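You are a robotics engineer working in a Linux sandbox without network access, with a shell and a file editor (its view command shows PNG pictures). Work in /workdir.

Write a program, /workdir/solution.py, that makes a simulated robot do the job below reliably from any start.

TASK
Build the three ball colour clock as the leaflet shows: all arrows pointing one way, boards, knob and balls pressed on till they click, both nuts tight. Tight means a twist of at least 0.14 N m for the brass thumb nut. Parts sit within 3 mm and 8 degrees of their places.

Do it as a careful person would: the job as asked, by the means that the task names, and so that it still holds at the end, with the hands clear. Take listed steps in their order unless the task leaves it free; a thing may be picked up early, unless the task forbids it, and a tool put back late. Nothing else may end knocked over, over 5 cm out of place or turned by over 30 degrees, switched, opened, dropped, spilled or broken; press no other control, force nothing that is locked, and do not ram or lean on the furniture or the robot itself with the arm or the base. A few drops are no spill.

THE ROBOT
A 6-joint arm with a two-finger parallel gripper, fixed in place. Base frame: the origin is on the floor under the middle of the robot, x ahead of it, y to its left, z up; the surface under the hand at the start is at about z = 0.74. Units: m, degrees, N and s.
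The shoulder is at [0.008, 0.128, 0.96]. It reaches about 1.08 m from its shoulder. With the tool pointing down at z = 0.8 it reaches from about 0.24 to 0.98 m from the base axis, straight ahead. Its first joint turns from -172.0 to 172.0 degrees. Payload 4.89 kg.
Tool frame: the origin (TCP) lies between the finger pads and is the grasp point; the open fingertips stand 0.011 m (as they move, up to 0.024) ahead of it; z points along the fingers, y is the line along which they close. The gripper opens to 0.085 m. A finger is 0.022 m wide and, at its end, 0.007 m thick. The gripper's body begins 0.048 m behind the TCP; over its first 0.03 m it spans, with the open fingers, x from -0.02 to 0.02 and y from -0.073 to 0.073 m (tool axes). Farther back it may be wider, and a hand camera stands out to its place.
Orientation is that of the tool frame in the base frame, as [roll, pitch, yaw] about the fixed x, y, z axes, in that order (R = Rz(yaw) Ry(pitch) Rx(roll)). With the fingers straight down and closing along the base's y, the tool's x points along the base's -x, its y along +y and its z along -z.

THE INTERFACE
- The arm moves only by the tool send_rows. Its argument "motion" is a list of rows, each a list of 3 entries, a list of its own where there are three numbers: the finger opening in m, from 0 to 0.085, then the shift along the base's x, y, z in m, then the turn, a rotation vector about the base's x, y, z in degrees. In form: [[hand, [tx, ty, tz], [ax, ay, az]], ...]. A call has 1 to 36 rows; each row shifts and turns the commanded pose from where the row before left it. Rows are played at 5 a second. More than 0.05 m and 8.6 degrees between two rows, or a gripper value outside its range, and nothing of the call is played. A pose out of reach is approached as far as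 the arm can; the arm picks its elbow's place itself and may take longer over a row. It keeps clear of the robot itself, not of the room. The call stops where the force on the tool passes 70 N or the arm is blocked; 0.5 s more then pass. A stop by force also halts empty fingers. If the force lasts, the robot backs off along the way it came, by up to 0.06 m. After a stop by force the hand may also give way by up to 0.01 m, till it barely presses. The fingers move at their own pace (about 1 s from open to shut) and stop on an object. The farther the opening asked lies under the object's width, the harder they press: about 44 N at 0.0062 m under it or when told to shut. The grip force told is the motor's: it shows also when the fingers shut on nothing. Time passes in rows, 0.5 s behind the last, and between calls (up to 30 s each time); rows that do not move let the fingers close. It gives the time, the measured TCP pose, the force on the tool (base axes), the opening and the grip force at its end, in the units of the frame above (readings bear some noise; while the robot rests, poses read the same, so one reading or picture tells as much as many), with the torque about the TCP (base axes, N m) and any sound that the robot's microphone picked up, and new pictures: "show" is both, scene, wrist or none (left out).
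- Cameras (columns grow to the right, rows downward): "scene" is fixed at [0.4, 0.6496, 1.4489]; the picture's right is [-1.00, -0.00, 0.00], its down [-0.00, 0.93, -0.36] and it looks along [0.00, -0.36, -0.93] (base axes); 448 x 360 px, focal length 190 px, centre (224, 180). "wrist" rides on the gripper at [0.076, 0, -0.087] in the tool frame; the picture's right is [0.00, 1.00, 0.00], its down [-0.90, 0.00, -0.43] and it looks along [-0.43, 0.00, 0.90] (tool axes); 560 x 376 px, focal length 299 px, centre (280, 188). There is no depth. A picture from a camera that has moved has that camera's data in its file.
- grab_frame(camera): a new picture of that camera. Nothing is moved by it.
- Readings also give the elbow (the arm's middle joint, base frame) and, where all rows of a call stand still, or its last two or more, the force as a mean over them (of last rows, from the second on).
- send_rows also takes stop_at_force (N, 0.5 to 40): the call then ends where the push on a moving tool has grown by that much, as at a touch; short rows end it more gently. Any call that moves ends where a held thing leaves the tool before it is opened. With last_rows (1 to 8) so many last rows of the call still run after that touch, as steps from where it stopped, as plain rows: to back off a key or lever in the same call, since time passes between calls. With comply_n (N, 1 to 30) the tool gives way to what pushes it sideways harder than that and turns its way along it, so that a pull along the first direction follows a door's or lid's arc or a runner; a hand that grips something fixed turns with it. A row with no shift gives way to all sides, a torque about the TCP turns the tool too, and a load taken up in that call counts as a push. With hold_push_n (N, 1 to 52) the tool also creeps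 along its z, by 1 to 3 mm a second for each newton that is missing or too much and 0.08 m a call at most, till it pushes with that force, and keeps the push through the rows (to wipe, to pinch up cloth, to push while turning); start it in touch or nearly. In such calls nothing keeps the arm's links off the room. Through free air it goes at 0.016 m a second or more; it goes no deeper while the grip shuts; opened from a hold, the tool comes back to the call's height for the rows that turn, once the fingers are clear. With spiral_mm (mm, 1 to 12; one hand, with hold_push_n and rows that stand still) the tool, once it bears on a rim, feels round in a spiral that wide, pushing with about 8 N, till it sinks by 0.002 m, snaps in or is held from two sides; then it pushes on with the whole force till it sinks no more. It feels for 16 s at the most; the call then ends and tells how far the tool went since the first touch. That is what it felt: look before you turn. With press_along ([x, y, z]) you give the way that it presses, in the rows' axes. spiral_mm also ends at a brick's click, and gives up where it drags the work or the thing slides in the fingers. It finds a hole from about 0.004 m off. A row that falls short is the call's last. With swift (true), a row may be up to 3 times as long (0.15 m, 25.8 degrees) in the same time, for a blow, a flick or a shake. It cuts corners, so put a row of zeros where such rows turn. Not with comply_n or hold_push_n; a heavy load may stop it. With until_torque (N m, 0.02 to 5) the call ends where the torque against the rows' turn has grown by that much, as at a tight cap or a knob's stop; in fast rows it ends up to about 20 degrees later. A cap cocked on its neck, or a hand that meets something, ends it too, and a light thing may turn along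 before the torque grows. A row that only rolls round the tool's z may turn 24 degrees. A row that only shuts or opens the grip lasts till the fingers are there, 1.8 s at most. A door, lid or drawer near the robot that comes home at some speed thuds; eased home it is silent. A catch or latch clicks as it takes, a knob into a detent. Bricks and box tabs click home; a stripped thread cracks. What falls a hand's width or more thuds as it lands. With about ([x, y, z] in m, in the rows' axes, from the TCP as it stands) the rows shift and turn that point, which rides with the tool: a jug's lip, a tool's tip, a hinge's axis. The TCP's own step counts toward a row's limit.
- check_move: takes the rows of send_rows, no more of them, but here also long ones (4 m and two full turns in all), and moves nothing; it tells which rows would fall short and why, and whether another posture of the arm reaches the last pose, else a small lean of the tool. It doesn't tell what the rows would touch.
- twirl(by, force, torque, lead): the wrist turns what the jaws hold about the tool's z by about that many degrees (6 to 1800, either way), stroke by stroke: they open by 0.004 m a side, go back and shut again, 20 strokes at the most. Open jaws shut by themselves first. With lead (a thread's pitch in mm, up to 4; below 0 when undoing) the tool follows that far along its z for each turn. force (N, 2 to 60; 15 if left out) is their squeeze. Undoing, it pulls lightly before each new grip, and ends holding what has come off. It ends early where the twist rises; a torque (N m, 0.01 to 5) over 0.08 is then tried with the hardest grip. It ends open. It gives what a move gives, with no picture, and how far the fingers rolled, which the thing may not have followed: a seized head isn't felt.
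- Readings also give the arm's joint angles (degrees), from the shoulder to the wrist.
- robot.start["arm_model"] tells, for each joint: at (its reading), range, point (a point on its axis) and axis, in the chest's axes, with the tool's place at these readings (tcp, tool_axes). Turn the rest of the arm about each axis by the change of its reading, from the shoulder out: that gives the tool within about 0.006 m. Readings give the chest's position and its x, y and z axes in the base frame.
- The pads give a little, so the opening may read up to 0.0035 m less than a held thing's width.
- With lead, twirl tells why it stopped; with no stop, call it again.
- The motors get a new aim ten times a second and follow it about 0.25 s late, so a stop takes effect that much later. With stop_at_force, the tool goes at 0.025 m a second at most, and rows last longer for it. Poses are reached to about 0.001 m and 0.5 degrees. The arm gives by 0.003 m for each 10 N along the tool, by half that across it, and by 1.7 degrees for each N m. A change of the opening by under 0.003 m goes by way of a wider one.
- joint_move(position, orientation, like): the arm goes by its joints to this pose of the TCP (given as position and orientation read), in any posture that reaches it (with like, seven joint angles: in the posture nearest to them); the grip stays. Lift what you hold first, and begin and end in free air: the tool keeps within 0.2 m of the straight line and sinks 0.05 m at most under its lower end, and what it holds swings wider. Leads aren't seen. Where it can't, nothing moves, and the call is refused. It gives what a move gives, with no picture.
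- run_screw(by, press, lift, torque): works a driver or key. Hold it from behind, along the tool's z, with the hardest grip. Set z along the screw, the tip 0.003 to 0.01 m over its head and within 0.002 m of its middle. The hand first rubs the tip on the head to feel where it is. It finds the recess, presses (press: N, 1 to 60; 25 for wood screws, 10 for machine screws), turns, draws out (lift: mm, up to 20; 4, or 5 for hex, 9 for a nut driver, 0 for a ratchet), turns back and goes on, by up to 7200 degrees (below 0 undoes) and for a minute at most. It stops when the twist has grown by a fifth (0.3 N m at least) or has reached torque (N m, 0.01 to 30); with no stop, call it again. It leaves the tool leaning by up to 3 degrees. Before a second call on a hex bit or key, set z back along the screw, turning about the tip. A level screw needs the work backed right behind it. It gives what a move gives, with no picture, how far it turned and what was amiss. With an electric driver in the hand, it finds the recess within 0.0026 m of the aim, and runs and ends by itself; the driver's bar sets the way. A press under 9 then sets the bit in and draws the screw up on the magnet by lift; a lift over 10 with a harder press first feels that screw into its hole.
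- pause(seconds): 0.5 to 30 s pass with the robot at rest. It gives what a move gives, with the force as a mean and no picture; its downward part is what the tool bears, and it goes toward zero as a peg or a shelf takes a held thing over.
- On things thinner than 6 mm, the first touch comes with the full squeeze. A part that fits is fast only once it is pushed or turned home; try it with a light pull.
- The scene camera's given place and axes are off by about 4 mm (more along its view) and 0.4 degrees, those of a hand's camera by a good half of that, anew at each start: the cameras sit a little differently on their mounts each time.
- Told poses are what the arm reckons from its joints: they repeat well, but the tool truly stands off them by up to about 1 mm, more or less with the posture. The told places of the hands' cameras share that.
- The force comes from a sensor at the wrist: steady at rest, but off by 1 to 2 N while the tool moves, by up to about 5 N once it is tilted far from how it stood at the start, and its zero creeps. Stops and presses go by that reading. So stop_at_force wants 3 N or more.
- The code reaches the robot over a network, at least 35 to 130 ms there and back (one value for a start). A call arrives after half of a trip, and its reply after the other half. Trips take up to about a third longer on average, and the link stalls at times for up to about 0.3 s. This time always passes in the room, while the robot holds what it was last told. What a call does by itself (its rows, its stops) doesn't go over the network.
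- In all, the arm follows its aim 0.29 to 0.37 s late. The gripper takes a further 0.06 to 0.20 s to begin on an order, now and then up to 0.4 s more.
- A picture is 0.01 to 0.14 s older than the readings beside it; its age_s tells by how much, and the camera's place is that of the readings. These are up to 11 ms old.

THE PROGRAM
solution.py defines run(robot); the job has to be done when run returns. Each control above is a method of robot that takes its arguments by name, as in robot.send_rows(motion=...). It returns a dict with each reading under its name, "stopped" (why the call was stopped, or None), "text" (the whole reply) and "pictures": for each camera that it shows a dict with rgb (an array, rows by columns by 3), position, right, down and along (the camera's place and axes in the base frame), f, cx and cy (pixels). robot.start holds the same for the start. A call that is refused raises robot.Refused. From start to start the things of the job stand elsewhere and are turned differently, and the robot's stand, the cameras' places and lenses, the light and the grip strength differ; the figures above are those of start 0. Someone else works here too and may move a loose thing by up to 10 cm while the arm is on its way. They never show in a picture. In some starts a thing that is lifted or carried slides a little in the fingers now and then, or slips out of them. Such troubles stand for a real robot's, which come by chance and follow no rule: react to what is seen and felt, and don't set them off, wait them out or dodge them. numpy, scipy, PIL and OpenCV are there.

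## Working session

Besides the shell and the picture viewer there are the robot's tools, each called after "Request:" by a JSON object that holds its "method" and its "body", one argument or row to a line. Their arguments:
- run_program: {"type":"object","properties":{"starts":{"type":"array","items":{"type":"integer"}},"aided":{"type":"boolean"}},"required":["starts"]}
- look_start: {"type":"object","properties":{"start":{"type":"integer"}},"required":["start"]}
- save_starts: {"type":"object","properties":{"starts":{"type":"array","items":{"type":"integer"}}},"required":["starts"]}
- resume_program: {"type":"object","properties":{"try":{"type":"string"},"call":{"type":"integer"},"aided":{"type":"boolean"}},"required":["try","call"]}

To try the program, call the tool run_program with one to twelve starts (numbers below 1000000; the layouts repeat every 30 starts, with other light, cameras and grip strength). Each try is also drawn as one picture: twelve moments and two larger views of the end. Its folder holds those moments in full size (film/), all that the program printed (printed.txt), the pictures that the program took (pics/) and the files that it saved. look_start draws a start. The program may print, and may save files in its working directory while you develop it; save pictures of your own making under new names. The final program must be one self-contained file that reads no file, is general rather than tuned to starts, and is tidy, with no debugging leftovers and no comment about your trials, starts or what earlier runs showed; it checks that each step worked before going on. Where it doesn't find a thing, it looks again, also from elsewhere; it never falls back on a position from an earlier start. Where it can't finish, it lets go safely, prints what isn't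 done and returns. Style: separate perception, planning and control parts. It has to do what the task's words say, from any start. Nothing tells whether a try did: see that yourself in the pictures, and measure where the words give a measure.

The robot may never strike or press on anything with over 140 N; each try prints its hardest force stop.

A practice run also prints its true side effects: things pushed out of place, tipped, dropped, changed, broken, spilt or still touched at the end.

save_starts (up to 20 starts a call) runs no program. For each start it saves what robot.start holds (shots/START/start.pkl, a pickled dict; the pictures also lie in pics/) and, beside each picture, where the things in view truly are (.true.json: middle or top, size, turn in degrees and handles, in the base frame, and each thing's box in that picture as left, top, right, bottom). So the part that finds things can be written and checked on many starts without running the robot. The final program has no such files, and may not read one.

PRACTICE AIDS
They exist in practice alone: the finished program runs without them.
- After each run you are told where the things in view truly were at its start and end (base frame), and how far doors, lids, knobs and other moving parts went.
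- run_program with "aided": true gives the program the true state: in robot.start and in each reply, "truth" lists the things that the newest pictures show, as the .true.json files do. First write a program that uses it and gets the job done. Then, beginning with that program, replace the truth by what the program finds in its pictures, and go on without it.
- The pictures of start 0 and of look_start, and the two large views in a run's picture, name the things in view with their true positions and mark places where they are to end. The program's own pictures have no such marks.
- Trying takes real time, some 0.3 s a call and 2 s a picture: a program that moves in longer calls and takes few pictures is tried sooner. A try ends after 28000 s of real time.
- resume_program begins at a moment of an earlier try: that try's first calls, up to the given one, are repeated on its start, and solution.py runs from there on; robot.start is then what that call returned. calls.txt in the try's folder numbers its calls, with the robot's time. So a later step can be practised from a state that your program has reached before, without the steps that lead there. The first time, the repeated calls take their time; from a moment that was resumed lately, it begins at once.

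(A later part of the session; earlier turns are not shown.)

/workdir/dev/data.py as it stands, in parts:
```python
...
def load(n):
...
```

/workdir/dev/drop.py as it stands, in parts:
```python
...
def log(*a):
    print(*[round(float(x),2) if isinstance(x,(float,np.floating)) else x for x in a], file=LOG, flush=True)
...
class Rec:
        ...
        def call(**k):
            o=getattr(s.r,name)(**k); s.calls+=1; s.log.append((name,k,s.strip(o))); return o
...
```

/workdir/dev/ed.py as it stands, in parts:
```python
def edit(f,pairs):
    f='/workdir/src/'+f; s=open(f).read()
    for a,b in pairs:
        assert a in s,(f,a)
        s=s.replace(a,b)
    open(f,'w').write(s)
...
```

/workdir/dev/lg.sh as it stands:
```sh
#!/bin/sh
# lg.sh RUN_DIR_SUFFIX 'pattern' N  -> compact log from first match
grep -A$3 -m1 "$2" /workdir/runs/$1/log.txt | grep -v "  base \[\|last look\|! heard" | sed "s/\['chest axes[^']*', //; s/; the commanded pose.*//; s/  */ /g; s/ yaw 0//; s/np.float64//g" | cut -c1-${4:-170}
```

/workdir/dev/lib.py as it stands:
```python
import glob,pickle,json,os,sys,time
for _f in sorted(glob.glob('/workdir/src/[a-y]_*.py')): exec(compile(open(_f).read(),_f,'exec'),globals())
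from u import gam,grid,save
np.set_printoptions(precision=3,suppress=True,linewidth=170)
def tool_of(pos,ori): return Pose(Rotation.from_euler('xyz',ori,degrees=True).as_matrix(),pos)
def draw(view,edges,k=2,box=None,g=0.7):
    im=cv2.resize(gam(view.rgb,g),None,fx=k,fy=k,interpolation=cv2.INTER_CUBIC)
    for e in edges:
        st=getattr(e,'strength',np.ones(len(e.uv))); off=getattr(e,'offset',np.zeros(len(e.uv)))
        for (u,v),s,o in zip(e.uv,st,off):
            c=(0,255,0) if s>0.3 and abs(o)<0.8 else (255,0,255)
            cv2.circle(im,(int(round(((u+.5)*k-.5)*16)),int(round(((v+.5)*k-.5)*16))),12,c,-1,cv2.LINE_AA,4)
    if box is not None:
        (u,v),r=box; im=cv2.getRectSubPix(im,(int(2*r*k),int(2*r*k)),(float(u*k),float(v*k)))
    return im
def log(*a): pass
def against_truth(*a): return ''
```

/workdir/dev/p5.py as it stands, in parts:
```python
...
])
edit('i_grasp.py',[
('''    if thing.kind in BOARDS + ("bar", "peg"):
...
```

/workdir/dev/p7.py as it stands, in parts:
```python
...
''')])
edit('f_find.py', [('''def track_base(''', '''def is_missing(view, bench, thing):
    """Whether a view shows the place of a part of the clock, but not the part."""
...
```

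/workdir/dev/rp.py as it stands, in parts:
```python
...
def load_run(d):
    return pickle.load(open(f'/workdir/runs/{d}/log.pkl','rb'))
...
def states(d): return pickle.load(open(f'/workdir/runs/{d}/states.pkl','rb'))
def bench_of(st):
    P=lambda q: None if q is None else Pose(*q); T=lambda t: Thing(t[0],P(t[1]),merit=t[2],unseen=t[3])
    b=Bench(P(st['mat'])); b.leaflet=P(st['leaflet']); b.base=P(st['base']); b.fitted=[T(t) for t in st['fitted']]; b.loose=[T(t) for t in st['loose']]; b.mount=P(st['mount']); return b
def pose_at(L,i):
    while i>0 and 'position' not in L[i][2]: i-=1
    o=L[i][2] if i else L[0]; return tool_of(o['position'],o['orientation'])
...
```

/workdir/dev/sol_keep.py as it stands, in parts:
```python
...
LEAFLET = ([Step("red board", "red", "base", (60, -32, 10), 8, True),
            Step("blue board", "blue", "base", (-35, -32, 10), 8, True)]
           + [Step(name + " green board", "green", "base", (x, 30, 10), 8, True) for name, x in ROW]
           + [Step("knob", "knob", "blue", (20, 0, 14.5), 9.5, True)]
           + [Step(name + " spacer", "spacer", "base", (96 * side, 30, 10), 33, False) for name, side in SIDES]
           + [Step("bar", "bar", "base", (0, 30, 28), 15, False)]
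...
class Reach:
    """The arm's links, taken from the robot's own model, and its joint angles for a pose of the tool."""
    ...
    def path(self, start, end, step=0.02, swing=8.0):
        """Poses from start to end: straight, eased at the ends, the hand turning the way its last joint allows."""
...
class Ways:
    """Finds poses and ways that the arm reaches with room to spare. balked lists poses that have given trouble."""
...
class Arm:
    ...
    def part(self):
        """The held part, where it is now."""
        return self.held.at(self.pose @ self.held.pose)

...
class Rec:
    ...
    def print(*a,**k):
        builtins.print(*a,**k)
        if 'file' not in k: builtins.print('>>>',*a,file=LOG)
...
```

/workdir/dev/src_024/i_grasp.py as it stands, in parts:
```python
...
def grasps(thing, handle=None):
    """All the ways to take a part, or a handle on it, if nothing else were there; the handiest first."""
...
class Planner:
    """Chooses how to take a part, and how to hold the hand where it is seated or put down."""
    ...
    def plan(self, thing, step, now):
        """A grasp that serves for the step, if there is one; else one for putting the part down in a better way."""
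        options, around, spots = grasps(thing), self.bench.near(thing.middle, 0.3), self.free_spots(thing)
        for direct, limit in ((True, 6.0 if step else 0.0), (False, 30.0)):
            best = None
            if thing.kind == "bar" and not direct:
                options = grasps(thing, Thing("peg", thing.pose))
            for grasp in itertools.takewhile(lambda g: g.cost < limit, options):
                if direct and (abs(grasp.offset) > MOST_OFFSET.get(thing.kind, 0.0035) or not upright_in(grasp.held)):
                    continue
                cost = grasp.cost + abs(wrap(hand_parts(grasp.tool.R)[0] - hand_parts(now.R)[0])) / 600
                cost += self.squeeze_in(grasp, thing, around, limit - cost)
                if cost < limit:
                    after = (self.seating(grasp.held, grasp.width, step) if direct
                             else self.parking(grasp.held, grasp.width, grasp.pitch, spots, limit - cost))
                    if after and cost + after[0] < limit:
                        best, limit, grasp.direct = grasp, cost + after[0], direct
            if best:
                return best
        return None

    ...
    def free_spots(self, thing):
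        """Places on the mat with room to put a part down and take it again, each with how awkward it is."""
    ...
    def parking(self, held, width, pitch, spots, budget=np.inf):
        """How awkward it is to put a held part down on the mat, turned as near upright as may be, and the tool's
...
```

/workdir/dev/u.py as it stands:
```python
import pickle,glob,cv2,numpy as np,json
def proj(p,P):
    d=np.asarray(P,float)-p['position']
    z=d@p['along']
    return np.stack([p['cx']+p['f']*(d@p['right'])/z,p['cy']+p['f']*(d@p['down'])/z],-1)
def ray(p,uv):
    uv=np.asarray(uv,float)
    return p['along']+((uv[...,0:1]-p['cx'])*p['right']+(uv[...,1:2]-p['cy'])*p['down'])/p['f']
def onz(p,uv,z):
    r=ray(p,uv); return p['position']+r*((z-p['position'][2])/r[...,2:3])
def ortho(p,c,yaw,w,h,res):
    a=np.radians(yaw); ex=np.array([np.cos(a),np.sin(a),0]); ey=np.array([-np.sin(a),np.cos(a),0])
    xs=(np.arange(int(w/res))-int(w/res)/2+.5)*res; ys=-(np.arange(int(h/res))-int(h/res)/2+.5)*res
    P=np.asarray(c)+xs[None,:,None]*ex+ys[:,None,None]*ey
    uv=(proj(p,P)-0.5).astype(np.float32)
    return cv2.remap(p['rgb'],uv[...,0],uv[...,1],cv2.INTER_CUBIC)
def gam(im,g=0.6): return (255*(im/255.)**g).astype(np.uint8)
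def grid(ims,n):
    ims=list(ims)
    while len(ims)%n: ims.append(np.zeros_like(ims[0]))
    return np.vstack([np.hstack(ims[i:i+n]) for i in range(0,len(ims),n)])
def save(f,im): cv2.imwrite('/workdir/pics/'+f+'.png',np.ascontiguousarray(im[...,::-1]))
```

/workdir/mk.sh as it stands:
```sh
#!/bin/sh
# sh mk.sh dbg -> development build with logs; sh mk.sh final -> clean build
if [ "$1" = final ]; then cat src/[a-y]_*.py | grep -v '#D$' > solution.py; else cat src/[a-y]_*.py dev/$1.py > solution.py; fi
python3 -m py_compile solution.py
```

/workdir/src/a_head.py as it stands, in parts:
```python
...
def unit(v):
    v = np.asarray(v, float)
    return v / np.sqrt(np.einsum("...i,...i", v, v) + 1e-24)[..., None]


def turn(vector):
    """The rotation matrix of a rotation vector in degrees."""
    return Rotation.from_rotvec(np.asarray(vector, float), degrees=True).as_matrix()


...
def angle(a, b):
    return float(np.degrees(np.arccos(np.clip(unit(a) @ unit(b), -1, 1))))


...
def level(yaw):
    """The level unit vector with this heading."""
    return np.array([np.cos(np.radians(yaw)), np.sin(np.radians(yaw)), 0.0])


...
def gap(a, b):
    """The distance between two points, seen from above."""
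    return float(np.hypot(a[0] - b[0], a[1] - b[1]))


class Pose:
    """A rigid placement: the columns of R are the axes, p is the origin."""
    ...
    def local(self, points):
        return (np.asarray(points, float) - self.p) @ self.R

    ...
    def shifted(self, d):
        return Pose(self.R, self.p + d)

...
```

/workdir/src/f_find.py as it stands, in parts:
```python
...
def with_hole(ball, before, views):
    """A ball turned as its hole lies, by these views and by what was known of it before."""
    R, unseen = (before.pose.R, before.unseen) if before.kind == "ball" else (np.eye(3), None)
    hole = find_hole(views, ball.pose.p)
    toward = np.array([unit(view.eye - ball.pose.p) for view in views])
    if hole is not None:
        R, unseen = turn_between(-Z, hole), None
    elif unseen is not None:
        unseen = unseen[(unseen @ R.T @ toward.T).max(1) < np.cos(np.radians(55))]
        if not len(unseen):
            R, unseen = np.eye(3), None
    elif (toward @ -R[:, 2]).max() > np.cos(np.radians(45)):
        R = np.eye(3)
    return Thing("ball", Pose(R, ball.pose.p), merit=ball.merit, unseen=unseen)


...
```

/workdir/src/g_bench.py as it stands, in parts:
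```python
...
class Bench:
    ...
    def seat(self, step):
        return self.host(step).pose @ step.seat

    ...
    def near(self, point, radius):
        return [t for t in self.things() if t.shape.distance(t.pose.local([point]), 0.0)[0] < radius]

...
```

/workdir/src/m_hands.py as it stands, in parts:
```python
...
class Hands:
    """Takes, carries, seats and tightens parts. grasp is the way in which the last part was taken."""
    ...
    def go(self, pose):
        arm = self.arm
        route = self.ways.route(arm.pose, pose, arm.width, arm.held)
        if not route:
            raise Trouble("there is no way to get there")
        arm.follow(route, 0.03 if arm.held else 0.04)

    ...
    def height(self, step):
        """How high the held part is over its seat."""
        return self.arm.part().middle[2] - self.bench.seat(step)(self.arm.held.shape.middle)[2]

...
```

```bash
cd /workdir/dev; cat > end028.py <<'EOF'
# true end: base(x,y,yaw), bar, blue, red, knob, nuts, balls
E={
120:((.456,.466,-45),[('bar',.477,.488,.782,135),('blue',.408,.468,.77,-44),('red',.475,.401,.764,-45),('knob',.422,.454,.78),('nut',.545,.42,.788),('nut',.409,.555,.788),('ball',.444,.52,.801),('ball',.477,.488,.801),('ball',.509,.456,.801)]),
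121:((.349,.502,-45),[('bar',.371,.523,.782,135),('blue',.302,.504,.77,-45),('red',.369,.437,.765,-46),('knob',.316,.49,.78),('nut',.303,.591,.788),('nut',.438,.455,.788),('ball',.403,.49,.801),('ball',.371,.523,.801),('ball',.338,.556,.801)]),
122:((.384,.537,-45),[('bar',.406,.559,.782,-45),('blue',.337,.539,.77,-45),('red',.404,.472,.763,-45),('knob',.351,.525,.78),('nut',.338,.626,.788),('nut',.474,.49,.788),('ball',.406,.559,.801),('ball',.373,.591,.801),('ball',.438,.526,.801)]),
124:((.384,.608,-45),[('bar',.406,.629,.782,-45),('blue',.337,.61,.77,-45),('red',.404,.543,.763,-45),('knob',.351,.596,.78),('nut',.338,.697,.788),('nut',.473,.561,.788),('ball',.438,.597,.801),('ball',.373,.662,.801),('ball',.406,.629,.801)]),
127:((.416,.581,-58),[('bar',.441,.597,.782,-58),('blue',.37,.594,.77,-58),('red',.421,.513,.763,-58),('knob',.381,.577,.78),('nut',.39,.678,.788),('nut',.492,.516,.788),('ball',.416,.636,.801),('ball',.466,.558,.801),('ball',.441,.597,.801)]),
129:((.349,.573,-45),[('bar',.37,.594,.782,135),('blue',.302,.575,.77,-45),('red',.369,.508,.764,-45),('knob',.316,.561,.78),('nut',.438,.526,.788),('nut',.303,.662,.788),('ball',.403,.562,.801),('ball',.338,.627,.801),('ball',.37,.594,.801)]),
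136:((.525,.467,-45),[('bar',.547,.488,.782,-45),('blue',.478,.469,.77,-45),('red',.545,.402,.763,-45),('knob',.492,.455,.78),('nut',.615,.42,.788),('nut',.479,.556,.788),('ball',.579,.456,.801),('ball',.514,.521,.801),('ball',.547,.488,.801)]),
139:((.526,.467,-45),[('bar',.547,.488,.782,135),('blue',.479,.469,.77,-45),('red',.546,.402,.763,-45),('knob',.493,.455,.78),('nut',.615,.42,.788),('nut',.479,.556,.788),('ball',.58,.456,.801),('ball',.547,.488,.801),('ball',.514,.521,.801)]),
142:((.526,.538,-45),[('bar',.547,.559,.782,-45),('blue',.479,.54,.77,-45),('red',.546,.472,.763,-45),('knob',.493,.526,.78),('nut',.48,.627,.788),('nut',.615,.491,.788),('ball',.579,.527,.801),('ball',.515,.592,.801),('ball',.547,.559,.801)]),
146:((.491,.431,-45),[('bar',.512,.452,.782,135),('blue',.443,.433,.77,-45),('red',.51,.366,.763,-45),('knob',.457,.419,.78),('nut',.444,.52,.788),('nut',.58,.384,.788),('ball',.544,.42,.801),('ball',.512,.452,.801),('ball',.479,.485,.801)]),
148:((.491,.502,-45),[('bar',.512,.523,.782,135),('blue',.443,.504,.77,-45),('red',.511,.437,.763,-44),('knob',.458,.49,.78),('nut',.58,.456,.788),('nut',.444,.591,.788),('ball',.512,.523,.801),('ball',.479,.556,.801),('ball',.544,.491,.801)]),
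149:((.345,.583,144),[('bar',.328,.559,.782,-36),('blue',.393,.588,.77,144),('red',.316,.644,.763,144),('knob',.376,.6,.78),('nut',.25,.615,.788),('nut',.406,.502,.788),('ball',.291,.586,.801),('ball',.365,.532,.801),('ball',.328,.559,.801)]),
}
EOF
cat > ver.py <<'EOF'
import sys,importlib
from u import *
from PIL import Image
import os
run=sys.argv[1]; E=importlib.import_module('end'+run).E
S={'bar':[(0,30,782)],'blue':[(-35,-32,770)],'red':[(60,-32,763.3)],'knob':[(-15,-32,779.5)],'nut':[(-96,30,788),(96,30,788)],'ball':[(x,30,800.5) for x in(-46,0,46)]}
a,b=[],[]
for n,(base,parts) in E.items():
    c,s=np.cos(np.radians(base[2])),np.sin(np.radians(base[2])); worst=0; wy=0
    for p in parts:
        d=(np.array(p[1:3])-base[:2])*1000; q=np.array([c*d[0]+s*d[1],-s*d[0]+c*d[1],p[3]*1000])
        worst=max(worst,min(np.linalg.norm(q-t) for t in S[p[0]]))
        if len(p)>4: wy=max(wy,abs((p[4]-base[2]+90)%180-90) if p[0]=='bar' else abs((p[4]-base[2]+180)%360-180))
    pics=[]
    for f in sorted(glob.glob(f'/workdir/runs/{run}_start{n}/pics/*_wrist.json'),key=lambda f:int(os.path.basename(f).split('_')[0])):
        p={k:np.array(v) for k,v in json.load(open(f)).items()}; v=np.array([*base[:2],0.763])-p['position']
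        uv=proj(p,[*base[:2],0.763])
        if abs(np.linalg.norm(v)-0.26)<0.006 and np.linalg.norm(uv-[280,137])<12: p['rgb']=np.array(Image.open(f[:-4]+'png').convert('RGB')); pics.append(p)
    print(n,'worst offset mm %.1f'%worst,'worst turn',wy,'overviews',len(pics))
    def o(p):
        im=gam(ortho(p,[*base[:2],0.768],base[2],0.25,0.15,0.0006),0.8).copy(); cv2.putText(im,str(n),(4,16),0,0.55,(255,0,255),2); return im
    a.append(o(pics[len(pics)>=15 and int(sys.argv[2]) or 6])); b.append(o(pics[-1]))
save('a',grid(a,3)); save('b',grid(b,3))
EOF
rm -f ../pics/a.png ../pics/b.png; python3 ver.py 028 8
```

```text
120 worst offset mm 1.6 worst turn 1 overviews 15
121 worst offset mm 1.7 worst turn 1 overviews 15
122 worst offset mm 1.2 worst turn 0 overviews 15
124 worst offset mm 1.0 worst turn 0 overviews 15
127 worst offset mm 1.2 worst turn 0 overviews 15
129 worst offset mm 0.7 worst turn 0 overviews 16
136 worst offset mm 1.0 worst turn 0 overviews 18
139 worst offset mm 0.9 worst turn 0 overviews 16
142 worst offset mm 1.0 worst turn 0 overviews 16
146 worst offset mm 0.9 worst turn 0 overviews 16
148 worst offset mm 0.9 worst turn 1 overviews 15
149 worst offset mm 1.0 worst turn 0 overviews 15
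```

View /workdir/pics/a.png

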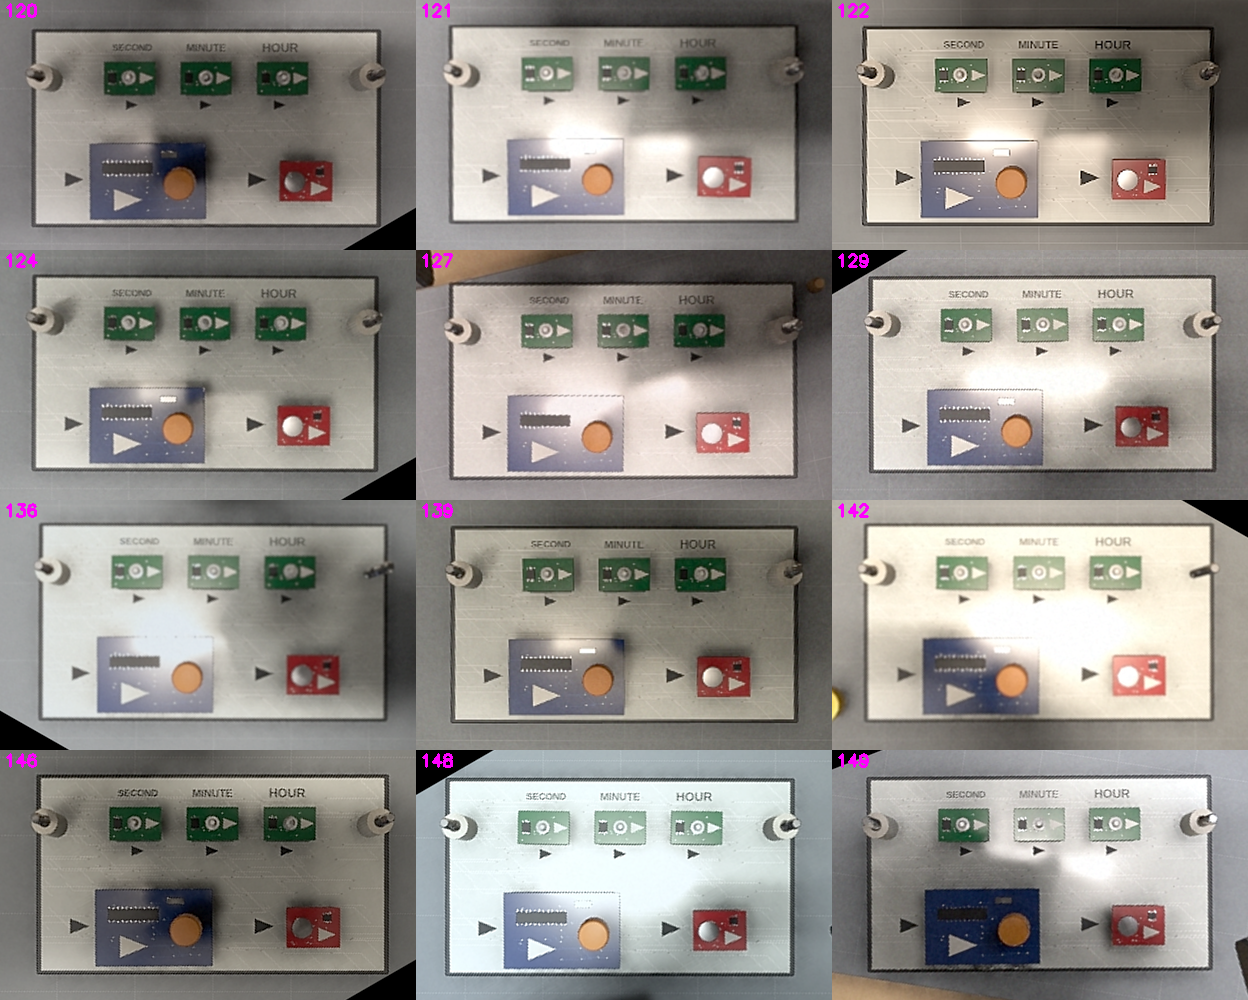

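View /workdir/pics/b.png

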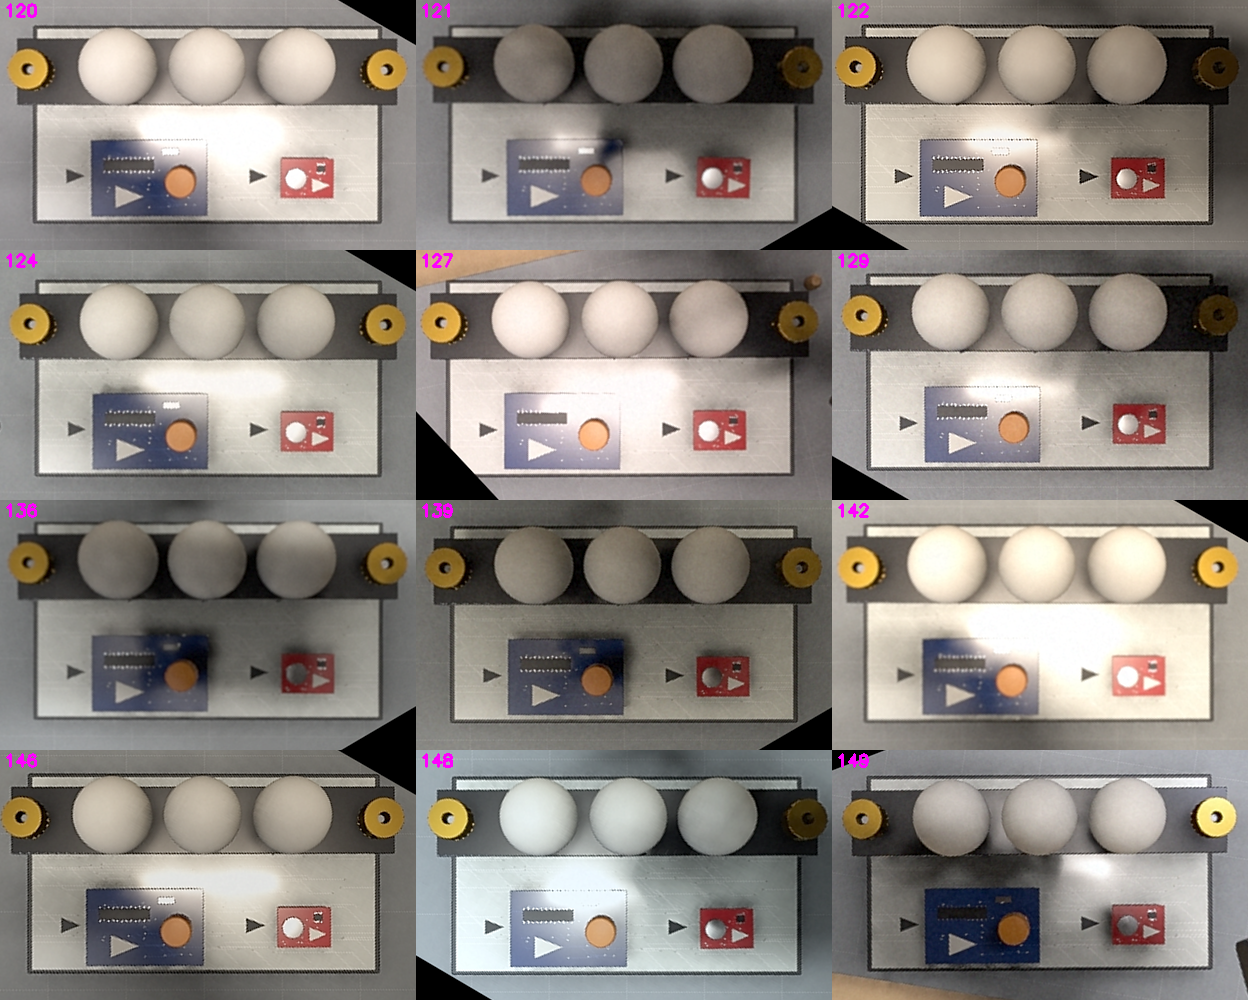

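```bash
cd /workdir/dev; rm -f ../pics/a.png; sed -e 's/for n,(base,parts) in E.items():/for n,(base,parts) in [(k,E[k]) for k in (136,142)]:/' -e "s/save('a',grid(a,3)); save('b',grid(b,3))/save('a',grid(a,2))/" ver.py > ver2.py; python3 ver2.py 028 9; ./lg.sh 024_start117 "^middle ball t" 75 130 | grep -v "held \[\|gripped"
```

```text
136 worst offset mm 1.0 worst turn 0 overviews 18
142 worst offset mm 1.0 worst turn 0 overviews 16
middle ball t = 1576.6 call 568
 inspect ball -> ball 0.61 tilt 0 T: [-0.2 -0.5 -0.9] tilt 53
 grasp direct pitch 0 off 0.0 cost 0.0 margin 6.0 at [0.43 0.1 0.02]
 touch 9.4 entry 9.5 [0.3, 0.1, 1.1]
 touch 9.5 entry 9.5 [0.1, 0.1, 1.3]
>>> middle ball: the part doesn't go on
 park 14.8 [ 0.16 -0.08 0.03] [46. 46. 0.] tilt 65.0
middle ball t = 1652.4 call 606
 inspect ball -> ball 0.63 tilt 65 T: [-1. 0.4 -0.4] tilt 112
 grasp staged pitch 35 off 0.0 cost 1.75 margin 6.0 at [ 0.15 -0.08 0.03]
 park 3.0 [ 0.16 -0.08 0.03] [46. 46. 0.] tilt 13.96
 inspect ball -> ball 0.66 tilt 0 T: [-0.2 -0.3 -1. ] tilt 0
 grasp direct pitch 0 off 0.0 cost 0.0 margin 6.0 at [ 0.15 -0.08 0.03]
 touch 9.2 entry 9.5 [-0.2, -0.1, 0.7]
 touch 9.3 entry 9.5 [-0.1, 0.2, 1.1]
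>>> middle ball: the part doesn't go on
 park 13.6 [ 0.16 -0.08 0.03] [46. 46. 0.] tilt 78.77
middle ball t = 1797.1 call 668
 inspect ball -> ball 0.62 tilt 79 T: [-1. 0.7 -0.5] tilt 68
 grasp staged pitch 35 off 0.0 cost 1.75 margin 6.0 at [ 0.15 -0.08 0.03]
 park 7.6 [ 0.16 -0.08 0.03] [46. 46. 0.] tilt 178.67
 inspect ball -> ball 0.64 tilt 179 T: [-0.7 0.3 0.5] tilt 170
 grasp staged pitch 35 off 0.0 cost 1.75 margin 6.0 at [ 0.15 -0.08 0.03]
 park 9.9 [ 0.15 -0.07 0.03] [-46. 46. 0.] tilt 68.2
 inspect ball -> ball 0.62 tilt 68 T: [-0.6 -0.2 -0.7] tilt 68
 grasp direct pitch -45 off 0.0 cost 2.25 margin 6.0 at [ 0.15 -0.08 0.03]
 touch 0.5 entry 9.5 [-0.9, 1.1, 0.1]
 measured 0.38 0.54 0.0 0.84 fast True T: [-1. -0.6 -0.6] tilt 0
right ball t = 2007.3 call 749
 inspect ball -> ball 0.79 tilt 0 T: [-0.8 0.1 -1. ] tilt 0
 grasp direct pitch 0 off 0.0 cost 0.0 margin 6.0 at [ 0.34 -0.04 0.02]
 touch 1.4 entry 9.5 [-0.6, -0.7, -0.4]
 measured 0.49 0.79 0.0 0.87 fast True T: [-0.6 -0.4 -0.3] tilt 0
>>> The clock is built.
```

View /workdir/pics/a.png

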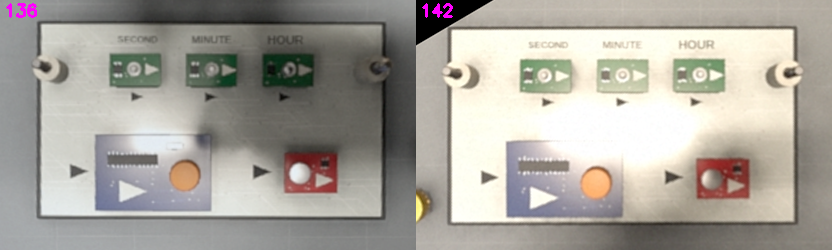

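```bash
cd /workdir/dev; ./lg.sh 024_start117 "^middle ball t = 1652" 24 130; echo; ./lg.sh 024_start100 "^left ball t" 75 130 | grep -v "gripped"; OMP_NUM_THREADS=1 python3 - <<'EOF'
from rp import *
L=load_run('024_start117')
for i in range(630,668):
    o=L[i][2]; t=[t for t in o.get('truth',[]) if 'ball' in t['name'] and 'white' in t['name']]
    p=pose_at(L,i).p
    if t:
        t=min(t,key=lambda t:np.linalg.norm(np.array(t['centre'])-p)); print(i,L[i][0],np.round(p,4),t['centre'],t['tilt'],t['yaw'],o.get('ft_force'),o.get('gripper_width'))
EOF
```

```text
middle ball t = 1652.4 call 606
 inspect ball -> ball 0.63 tilt 65 T: [-1. 0.4 -0.4] tilt 112
 grasp staged pitch 35 off 0.0 cost 1.75 margin 6.0 at [ 0.15 -0.08 0.03]
 gripped 39.6 39.7 41.1 [-0.7, 0.3, 0.3] [-0.09 -0. -0.29]
 held [-1.09 0.14 -1.6 0. 0. 0. ] 0.9 w 39.6 T: [-0.2 -0.7 0.1] tilt 112
 park 3.0 [ 0.16 -0.08 0.03] [46. 46. 0.] tilt 13.96
 held [ 0.25 0.01 0.06 -0. -0. -0. ] 0.94 w 39.6 T: [ 0. -0. 0.7] tilt 12
 inspect ball -> ball 0.66 tilt 0 T: [-0.2 -0.3 -1. ] tilt 0
 grasp direct pitch 0 off 0.0 cost 0.0 margin 6.0 at [ 0.15 -0.08 0.03]
 gripped 39.6 39.7 41.0 [-0.3, -0.6, 0.2] [-0.26 -0. 1.11]
 held [-0.34 0.13 -0.54 0. 0. 0. ] 0.84 w 39.6 T: [-0.3 -0.6 -0.1] tilt 0
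 held [ 0.39 0.11 -0.32 0. -0. 0. ] 0.89 w 39.6 T: [ 0. -0.6 -0.4] tilt 13
 touch 9.2 entry 9.5 [-0.2, -0.1, 0.7]
 held [ 0.04 0.01 -0.07 0. -0. 0. ] 0.88 w 39.6 T: [-0.7 -0.6 -0.5] tilt 13
 touch 9.3 entry 9.5 [-0.1, 0.2, 1.1]
>>> middle ball: the part doesn't go on
 park 13.6 [ 0.16 -0.08 0.03] [46. 46. 0.] tilt 78.77
 held [-0.03 -0.08 0.03 0. -0. 0. ] 0.93 w 39.6 T: [-0.2 0.3 0.3] tilt 65
middle ball t = 1797.1 call 668
 inspect ball -> ball 0.62 tilt 79 T: [-1. 0.7 -0.5] tilt 68
 grasp staged pitch 35 off 0.0 cost 1.75 margin 6.0 at [ 0.15 -0.08 0.03]

left ball t = 1247.8 call 484
 inspect ball -> ball 0.64 tilt 0 T: [ 0.2 0.7 -0.8] tilt 53
 grasp direct pitch 0 off 0.0 cost 0.0 margin 6.0 at [0.43 0.07 0.02]
 held [-0.02 -0.03 -0.55 0. 0. 0. ] 0.95 w 39.6 T: [-0.4 -0.3 -0.5] tilt 55
 held [ 0.54 0.03 -0.46 -0. -0. -0. ] 0.93 w 39.6 T: [-0.8 -0.3 0.2] tilt 56
 touch 9.3 entry 9.5 [0.9, -0.4, 1.2]
 held [ 0.08 -0. -0.1 -0. -0. -0. ] 0.94 w 39.6 T: [ 0.1 -0.2 -0.2] tilt 55
 touch 9.4 entry 9.5 [0.7, -0.6, 1.2]
>>> left ball: the part doesn't go on
 park 14.8 [ 0.16 -0.08 0.03] [46. 46. 0.] tilt 65.0
 held [-0.16 -0. 0.07 -0. -0. -0. ] 0.95 w 39.6 T: [-0.7 0.7 1.2] tilt 84
left ball t = 1332.7 call 524
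 inspect ball -> ball 0.64 tilt 65 T: [ 0. 0.1 -0.9] tilt 83
 grasp staged pitch 35 off 0.0 cost 1.75 margin 6.0 at [ 0.15 -0.08 0.03]
 held [ 0.12 -0.02 -0.3 0. 0. 0. ] 0.97 w 39.6 T: [-1.4 0.7 -0.1] tilt 82
 park 8.3 [ 0.16 -0.08 0.03] [46. 46. 0.] tilt 165.2
 held [ 0.37 -0.01 -0.28 0. 0. 0. ] 0.92 w 39.2 T: [-1.1 0.8 0.4] tilt 128
 inspect ball -> ball 0.65 tilt 180 T: [-0.6 0.8 -0.8] tilt 127
 grasp staged pitch 35 off 0.0 cost 1.75 margin 6.0 at [ 0.15 -0.08 0.03]
 held [-0.14 -0.07 -0.9 -0. -0. -0. ] 0.93 w 39.6 T: [0.5 0.8 0.2] tilt 126
 park 5.3 [ 0.15 -0.07 0.03] [-46. 46. 0.] tilt 29.94
 held [ 0.11 0.06 0.06 -0. -0. -0. ] 0.79 w 39.6 T: [0.1 0.3 1.1] tilt 31
 inspect ball -> ball 0.65 tilt 30 T: [ 0.6 0.2 -0.7] tilt 38
 grasp direct pitch 8 off 0.0 cost 0.4 margin 6.0 at [ 0.15 -0.08 0.03]
 held [ 0.29 -0.07 -0.42 -0. 0. -0. ] 0.97 w 39.6 T: [-0.4 0. -1.1] tilt 39
 held [ 0.44 0. -0.56 0. 0. 0. ] 0.73 w 39.6 T: [-0.4 -0.8 0.6] tilt 11
 touch 9.7 entry 9.5 [0.7, -0.9, 1.0]
 held [ 0.25 0.05 -0.28 0. 0. 0. ] 0.74 w 39.6 T: [ 0.4 -0.5 0.5] tilt 11
 touch 10.4 entry 9.5 [0.8, -0.1, 1.0]
>>> left ball: the part doesn't go on
 park 14.9 [ 0.14 -0.08 0.04] [-25. -25. 0.] tilt 56.71
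 held [-0.43 -0.02 0.26 -0. -0. -0. ] 0.95 w 39.6 T: [-0.8 0.9 -0.5] tilt 66
left ball t = 1561.6 call 611
 inspect ball -> ball 0.65 tilt 57 T: [-0.2 0.1 -0.5] tilt 68
 grasp staged pitch 35 off 0.0 cost 1.75 margin 6.0 at [ 0.15 -0.08 0.03]
 held [-0.34 -0.05 -1.22 -0. -0. -0. ] 0.83 w 39.2 T: [-0.2 0.5 -0.7] tilt 67
 park 8.6 [ 0.16 -0.08 0.03] [46. 46. 0.] tilt 157.11
 held [ 0.2 0.02 -0.01 0. -0. 0. ] 0.97 w 39.2 T: [-0.2 0.4 1.1] tilt 165
 inspect ball -> ball 0.66 tilt 157 T: [-0.3 0.1 0.4] tilt 170
 grasp staged pitch 35 off 0.0 cost 1.75 margin 6.0 at [ 0.15 -0.08 0.03]
 held [ 0.12 -0.09 -0.32 0. -0. 0. ] 0.86 w 39.6 T: [ 0.2 -0.6 -0.2] tilt 169
 park 10.2 [-0.15 -0.07 0.03] [-46. 46. 0.] tilt 70.55
 held [ 0.12 0.04 0.02 0. -0. 0. ] 0.9 w 39.6 T: [-0.5 0.3 0.8] tilt 70
 inspect ball -> ball 0.67 tilt 71 T: [ 0.3 0.2 -0.7] tilt 68
 grasp direct pitch -45 off 0.0 cost 2.25 margin 6.0 at [-0.15 -0.08 0.03]
 held [ 0.31 -0.06 -0.78 -0. 0. -0. ] 0.8 w 39.6 T: [-0.3 0.6 -0.5] tilt 68
 held [ 0.66 0.13 -0.53 0. -0. 0. ] 0.85 w 39.6 T: [ 0.3 0.2 -0.4] tilt 5
 touch 6.6 entry 9.5 [1.7, -1.6, -0.3]
 held [ 0.12 0.05 -0.18 0. -0. 0. ] 0.88 w 39.6 T: [ 0. -0.6 -0.8] tilt 3
 touch 1.2 entry 9.5 [2.0, -2.6, -1.6]
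 measured 0.4 0.96 0.0 0.87 fast True T: [-0.9 0.1 -0.3] tilt 0
middle ball t = 1764.8 call 695
 inspect ball -> ball 0.68 tilt 0 T: [ 0.5 0.4 -1.1] tilt 0
 grasp direct pitch -8 off 0.0 cost 0.4 margin 6.0 at [ 0.18 -0.18 0.02]
630 send_rows [0.492 0.242 0.812] [0.471, 0.263, 0.768] 0 -83.0 [-1.5, 1.4, -0.4] 0.0468
631 send_rows [0.492 0.242 0.812] [0.471, 0.263, 0.768] 0 -83.0 [-1.4, 1.4, -0.3] 0.0852
632 send_rows [0.463 0.272 0.854] [0.471, 0.263, 0.768] 0 -83.0 [0.3, -1.2, 0.8] 0.0852
633 grab_frame [0.463 0.272 0.854] [0.471, 0.263, 0.768] 0 -83.0 None None
634 send_rows [0.464 0.259 0.853] [0.471, 0.263, 0.768] 0 -83.0 [-0.7, 1.0, -0.5] 0.0848
635 grab_frame [0.464 0.259 0.853] [0.471, 0.263, 0.768] 0 -83.0 None None
636 send_rows [0.476 0.263 0.854] [0.471, 0.263, 0.768] 0 -83.0 [-0.3, -0.2, -0.2] 0.0848
637 grab_frame [0.476 0.263 0.854] [0.471, 0.263, 0.768] 0 -83.0 None None
638 send_rows [0.476 0.263 0.854] [0.471, 0.263, 0.768] 0 -83.0 [-0.6, -0.1, -0.3] 0.052
639 send_rows [0.471 0.263 0.82 ] [0.471, 0.263, 0.768] 0 -83.0 [-0.1, -0.4, 0.4] 0.052
640 grab_frame [0.471 0.263 0.82 ] [0.471, 0.263, 0.768] 0 -83.0 None None
641 send_rows [0.471 0.263 0.811] [0.471, 0.263, 0.768] 0 -83.0 [-0.1, -0.6, 0.4] 0.052
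642 send_rows [0.472 0.262 0.811] [0.471, 0.263, 0.768] 0 -83.0 [-0.4, -0.4, 0.4] 0.052
643 send_rows [0.47  0.262 0.788] [0.471, 0.263, 0.768] 0 -83.0 [-0.2, -0.3, 0.3] 0.052
644 send_rows [0.471 0.262 0.781] [0.471, 0.263, 0.768] 0 -83.0 [-0.3, -0.4, 0.2] 0.052
645 send_rows [0.471 0.262 0.781] [0.471, 0.263, 0.768] 0 -83.0 [-0.3, -0.6, 0.2] 0.0396
646 send_rows [0.471 0.262 0.793] [0.471, 0.263, 0.78] 0 -83.0 [-0.4, -0.3, 0.0] 0.0396
647 send_rows [0.471 0.262 0.828] [0.471, 0.263, 0.814] 0 -83.0 [-0.1, -0.2, -0.4] 0.0396
648 grab_frame [0.471 0.262 0.828] [0.471, 0.263, 0.814] 0 -83.0 None None
649 send_rows [0.477 0.484 0.835] [0.476, 0.488, 0.822] 13 -119.0 [-0.6, 0.2, -0.6] 0.0396
650 grab_frame [0.477 0.484 0.835] [0.476, 0.488, 0.822] 13 -119.0 None None
651 send_rows [0.476 0.484 0.827] [0.476, 0.488, 0.814] 14 -119.0 [-0.1, 0.5, -0.4] 0.0396
652 send_rows [0.476 0.484 0.827] [0.476, 0.488, 0.814] 13 -119.0 [-0.3, -0.1, -0.7] 0.0396
653 send_rows [0.477 0.484 0.822] [0.476, 0.488, 0.81] 13 -119.0 [-0.2, -0.1, 0.7] 0.0396
654 send_rows [0.476 0.484 0.832] [0.476, 0.488, 0.819] 13 -119.0 [-0.3, 0.3, -0.4] 0.0396
655 send_rows [0.476 0.484 0.835] [0.476, 0.488, 0.822] 13 -119.0 [-0.6, 0.1, -0.6] 0.0396
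656 grab_frame [0.476 0.484 0.835] [0.476, 0.488, 0.822] 13 -119.0 None None
657 send_rows [0.476 0.484 0.827] [0.476, 0.489, 0.814] 14 -119.0 [-0.3, 0.5, -0.4] 0.0396
658 send_rows [0.476 0.484 0.827] [0.476, 0.488, 0.814] 14 -119.0 [-0.3, 0.7, -0.3] 0.0396
659 send_rows [0.477 0.484 0.822] [0.476, 0.488, 0.81] 14 -119.0 [-0.1, 0.2, 1.1] 0.0396
660 send_rows [0.476 0.484 0.832] [0.476, 0.488, 0.819] 14 -119.0 [-0.4, 0.0, -1.0] 0.0396
661 send_rows [0.477 0.484 0.847] [0.476, 0.488, 0.835] 14 -119.0 [-0.3, 0.2, -0.9] 0.0396
662 send_rows [0.476 0.258 0.813] [0.468, 0.266, 0.807] 65 73.0 [-1.1, 1.1, 0.0] 0.0396
663 grab_frame [0.476 0.258 0.813] [0.468, 0.266, 0.807] 65 73.0 None None
664 send_rows [0.477 0.257 0.78 ] [0.469, 0.266, 0.773] 65 73.0 [-1.5, 1.1, -0.3] 0.0396
665 send_rows [0.477 0.258 0.775] [0.469, 0.266, 0.768] 65 73.0 [-1.3, 1.6, 0.3] 0.0396
666 send_rows [0.476 0.258 0.775] [0.469, 0.264, 0.768] 68 71.0 [-1.4, 1.2, -0.2] 0.0472
667 send_rows [0.493 0.24  0.812] [0.469, 0.264, 0.768] 68 71.0 [-1.4, 1.2, -0.7] 0.0472
```

```bash
cd /workdir/dev
cp -r ../src src_028; cat drop.py | head -60; sed -n 1,60p ../runs/028_start120/calls.txt | grep grab | tr '\n' ' '; ls ../runs/028_start120/pics/*_wrist.png | head -24 | xargs -n1 basename | tr '\n' ' '
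```

```text
import pickle, time
np.set_printoptions(precision=2, suppress=True, linewidth=200)
NAMES={'clock':'base','black':'bar','cream':'spacer','blue':'blue','red':'red','green':'green','orange':'knob','brass':'nut','white':'ball'}
def log(*a):
    print(*[round(float(x),2) if isinstance(x,(float,np.floating)) else x for x in a], file=LOG, flush=True)
def against_truth(arm, thing):
    if thing is None: return ''
    c=[t for t in arm.truth if NAMES.get(t['name'].split()[0])==thing.kind]
    if not c: return ''
    t=min(c,key=lambda t:np.linalg.norm(thing.middle-t['centre']))
    return 'T: %s yaw %.0f tilt %s'%(np.round((thing.middle-t['centre'])*1000,1), wrap(thing.pose.yaw-t['yaw']) if thing.kind in BOARDS+('bar',) else 0, t['tilt'])
def reversed_support(view, held):
    if held.kind not in BOARDS: return ''
    return 'rev %.2f'%find_held(view, held.at(held.pose @ flat_pose([0,0,0],180)))[1]
def keep_state(job):
    b=job.bench; P=lambda q: None if q is None else (q.R,q.p); T=lambda t:(t.kind,P(t.pose),t.merit,t.unseen)
    STATES.append(dict(call=job.arm.robot.calls,mat=P(b.mat),leaflet=P(b.leaflet),base=P(b.base),mount=P(job.arm.mount),fitted=[T(t) for t in b.fitted],loose=[T(t) for t in b.loose]))
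STATES=[]
class Rec:
    def __init__(s,robot): s.r=robot; s.start=robot.start; s.Refused=robot.Refused; s.log=[s.strip(robot.start)]; s.calls=0
    def strip(s,o):
        o=dict(o); o['pictures']={k:{a:b for a,b in v.items() if a!='rgb'} for k,v in (o.get('pictures') or {}).items()}; return o
    def __getattr__(s,name):
        def call(**k):
            o=getattr(s.r,name)(**k); s.calls+=1; s.log.append((name,k,s.strip(o))); return o
        return call
_run=run
def run(robot):
    global LOG, print
    LOG=open('log.txt','w'); rec=Rec(robot); t0=time.process_time(); import builtins
    def print(*a,**k):
        builtins.print(*a,**k)
        if 'file' not in k: builtins.print('>>>',*a,file=LOG)
    try: _run(rec)
    except Exception:
        import traceback; print(traceback.format_exc()[-900:])
    finally:
        pickle.dump(STATES,open('states.pkl','wb')); pickle.dump(rec.log,open('log.pkl','wb')); print('cpu',round(time.process_time()-t0),'calls',rec.calls); LOG.close()
RNG=np.random.default_rng(0)
DROPS={'middle green board':1,'knob':2,'left spacer':1,'right spacer':1,'left nut':2,'right nut':1}
_aim=Hands.aim
def aim(self, step):
    arm,b=self.arm,self.bench
    if DROPS.get(step.name):
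        n=DROPS[step.name]; DROPS[step.name]-=1
        rng=np.random.default_rng(int(abs(b.base.p[0])*1e4)+len(b.fitted)*7+n)
        p=b.base([rng.uniform(-0.09,0.09),rng.uniform(-0.05,0.01),0]) if n%2 else b.mat([rng.choice([-1,1])*rng.uniform(0.15,0.25),rng.uniform(-0.1,0.0),0])
        pose=Pose(arm.pose.R,[p[0],p[1],arm.pose.p[2]]); pose=pose.shifted((0.064-self.ways.height(pose,arm.width,arm.held))*Z)
        try:
            self.go(pose)
        except Trouble: return _aim(self,step)
        log('  DROP at base',b.base.local(p)*1000)
        d=[0.008,0.004,0]; w=arm.width+0.008
        arm.call('send_rows',motion=[[w,d,[0,0,4]]]*3+[[0.0,[0,0,0],[0,0,0]]]*2)
        arm.pose=arm.pose
    return _aim(self, step)
Hands.aim=aim
2 3.2 s grab_frame 4 6.3 s grab_frame 6 8.7 s grab_frame 8 13.4 s grab_frame 11 23.5 s grab_frame 13 28.2 s grab_frame 15 31.4 s grab_frame 17 33.7 s grab_frame 19 36.7 s grab_frame 21 39.5 s grab_frame 23 41.9 s grab_frame 25 57.7 s grab_frame 27 60.7 s grab_frame 29 66.1 s grab_frame 32 71.0 s grab_frame 42 88.7 s grab_frame 44 94.0 s grab_frame 47 100.9 s grab_frame 54 113.0 s grab_frame 57 124.6 s grab_frame 000_wrist.png 002_wrist.png 005_wrist.png 007_wrist.png 010_wrist.png 014_wrist.png 017_wrist.png 019_wrist.png 022_wrist.png 024_wrist.png 027_wrist.png 029_wrist.png 032_wrist.png 034_wrist.png 037_wrist.png 040_wrist.png 053_wrist.png 056_wrist.png 060_wrist.png 068_wrist.png 072_wrist.png 085_wrist.png 088_wrist.png 090_wrist.png 
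```

```bash
cd /workdir/dev; rm -f ../pics/a.png; python3 - <<'EOF'
from u import *
from PIL import Image
ims=[np.array(Image.open(f'/workdir/runs/028_start120/pics/{n:03d}_wrist.png').convert('RGB')) for n in (34,37,40,53,56,60)]
ims=[cv2.resize(gam(i,0.8),None,fx=0.75,fy=0.75,interpolation=cv2.INTER_AREA) for i in ims]
save('a',grid(ims,3))
EOF
sed -n 30,44p ../runs/028_start120/calls.txt | tr '\n' ';'; cat ../runs/028_start120/pics/040_wrist.json
```

```text
30 68.6 s send_rows;31 71.0 s send_rows;32 71.0 s grab_frame;33 73.0 s send_rows;34 74.3 s send_rows;35 77.1 s send_rows;36 79.4 s send_rows;37 81.1 s send_rows;38 83.3 s send_rows;39 85.2 s send_rows;40 87.1 s send_rows;41 88.7 s send_rows;42 88.7 s grab_frame;43 94.0 s send_rows;44 94.0 s grab_frame;{"position": [0.047, 0.6418, 0.8922], "right": [0.2178, 0.9759, -0.0131], "down": [0.8393, -0.1804, 0.5129], "along": [0.4981, -0.1228, -0.8584], "f": 299.0, "cx": 280.0, "cy": 188.0, "age_s": 0.019}
```

View /workdir/pics/a.png

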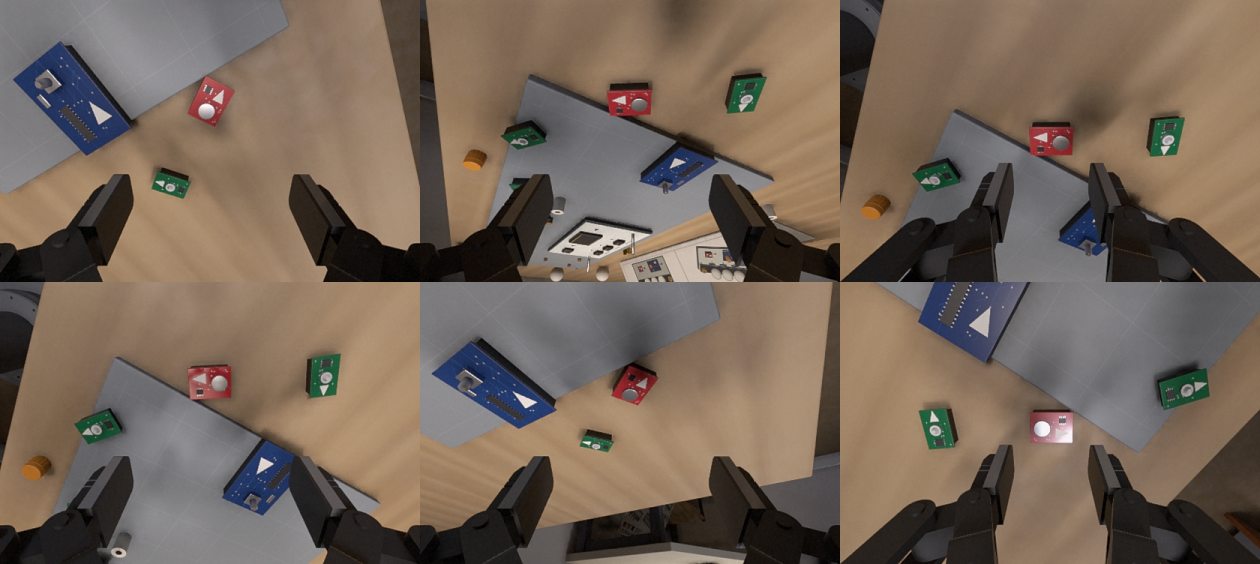

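```bash
cd /workdir/dev; cat > p8.py <<'EOF'
from ed import *
edit('f_find.py', [
('''    """A ball turned as its hole lies, by these views and by what was known of it before."""
''', '''    """A ball turned as its hole lies, by these views and by what was known of it before.

    A ball that is put down nearly on its hole settles on it.
    """
'''),
('''    elif (toward @ -R[:, 2]).max() > np.cos(np.radians(45)):
''', '''    elif (toward @ -R[:, 2]).max() > np.cos(np.radians(45)) or angle(R[:, 2], Z) < 10:
'''),
])
edit('i_grasp.py', [
('''        """A grasp that serves for the step, if there is one; else one for putting the part down in a better way."""
        options, around, spots = grasps(thing), self.bench.near(thing.middle, 0.3), self.free_spots(thing)
        for direct, limit in ((True, 6.0 if step else 0.0), (False, 30.0)):
''', '''        """A grasp that serves for the step, if there is one; else one for putting the part down in a better way.

        Only of a ball that has settled on its hole is it known well enough where that is.
        """
        options, around, spots = grasps(thing), self.bench.near(thing.middle, 0.3), self.free_spots(thing)
        ready = step and (thing.kind != "ball" or thing.pose.tilt < 1)
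        for direct, limit in ((True, 6.0 if ready else 0.0), (False, 30.0)):
'''),
])
EOF
python3 p8.py
cp dbg.py drop.py; cat >> drop.py <<'EOF'
DROPS={}
_aim=Hands.aim
def aim(self, step):
    arm,b=self.arm,self.bench
    if not DROPS:
        rng=DROPS['rng']=np.random.default_rng(int(abs(b.base.p[0])*1e5))
        names=[s.name for s in LEAFLET]
        for group in (names[9:11],names[9:11],names[11:],names[5:8],names[5:8],names[:5]+['bar']):
            k=str(rng.choice(group)); DROPS[k]=DROPS.get(k,0)+1
        log('DROPS',DROPS)
    if DROPS.get(step.name):
        DROPS[step.name]-=1; rng=DROPS['rng']
        way=b.seat(step).p-arm.part().pose.p; way[2]=0; s=rng.uniform(0.1,1.0)
        pose=arm.pose.shifted(way*s); pose=pose.shifted((0.064-self.ways.height(pose,arm.width,arm.held))*Z)
        try:
            self.go(pose.shifted(-0.03*unit(way)))
        except Trouble: return _aim(self,step)
        log('  DROP at base',b.base.local(arm.part().middle)*1000)
        d=[float(x) for x in 0.012*unit(way)]; w=min(0.085,arm.width+0.008)
        arm.call('send_rows',motion=[[w,d,[0,0,3]]]*3+[[0.0,[0,0,0],[0,0,0]]]*2)
    return _aim(self, step)
Hands.aim=aim
EOF
OMP_NUM_THREADS=1 python3 - <<'EOF'
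from rp import *
d='024_start117'; L=load_run(d); st=[s for s in states(d) if len(s['fitted'])==12][1]
b=bench_of(st); reach=Reach(L[0]); pl=Planner(Ways(b,reach)); now=pose_at(L,st['call'])
ball=min((t for t in b.loose if t.kind=='ball'),key=lambda t:gap(t.middle,b.mat([0.15,-0.08,0])))
for tilt in (0,11,14,23,30,38,53,68,83,112,142,170):
  out=[]
  for yaw in (0,100,200,290):
    ball.pose=Pose(turn(tilt*level(yaw)),ball.pose.p); ball.unseen=None
    g=pl.plan(ball,LEAFLET[12],now)
    if g.direct: out.append('direct'); continue
    c,tool=pl.parking(g.held,g.width,g.pitch,pl.free_spots(ball))
    out.append('p%d->%.0f'%(g.pitch,(tool@g.held.pose).tilt))
  print(tilt,out)
EOF
```

```text
0 ['direct', 'direct', 'direct', 'direct']
11 ['p0->3', 'p0->3', 'p0->3', 'p0->3']
14 ['p0->2', 'p0->2', 'p0->2', 'p0->2']
23 ['p0->2', 'p0->2', 'p0->2', 'p0->2']
30 ['p0->5', 'p0->5', 'p0->5', 'p0->5']
38 ['p0->3', 'p0->3', 'p0->3', 'p0->3']
53 ['p8->0', 'p-16->2', 'p8->0', 'p8->0']
68 ['p0->3', 'p-35->2', 'p0->3', 'p0->3']
83 ['p16->2', 'p-45->3', 'p16->2', 'p16->2']
112 ['p35->12', 'p-65->12', 'p35->12', 'p35->12']
142 ['p35->42', 'p35->44', 'p35->42', 'p35->42']
170 ['p35->70', 'p35->70', 'p35->70', 'p35->70']
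```

```bash
cd /workdir; sh mk.sh drop; python3 dev/chk.py | head -3
```

```text
undefined set()
unused ['_']
unknown attrs set()
```

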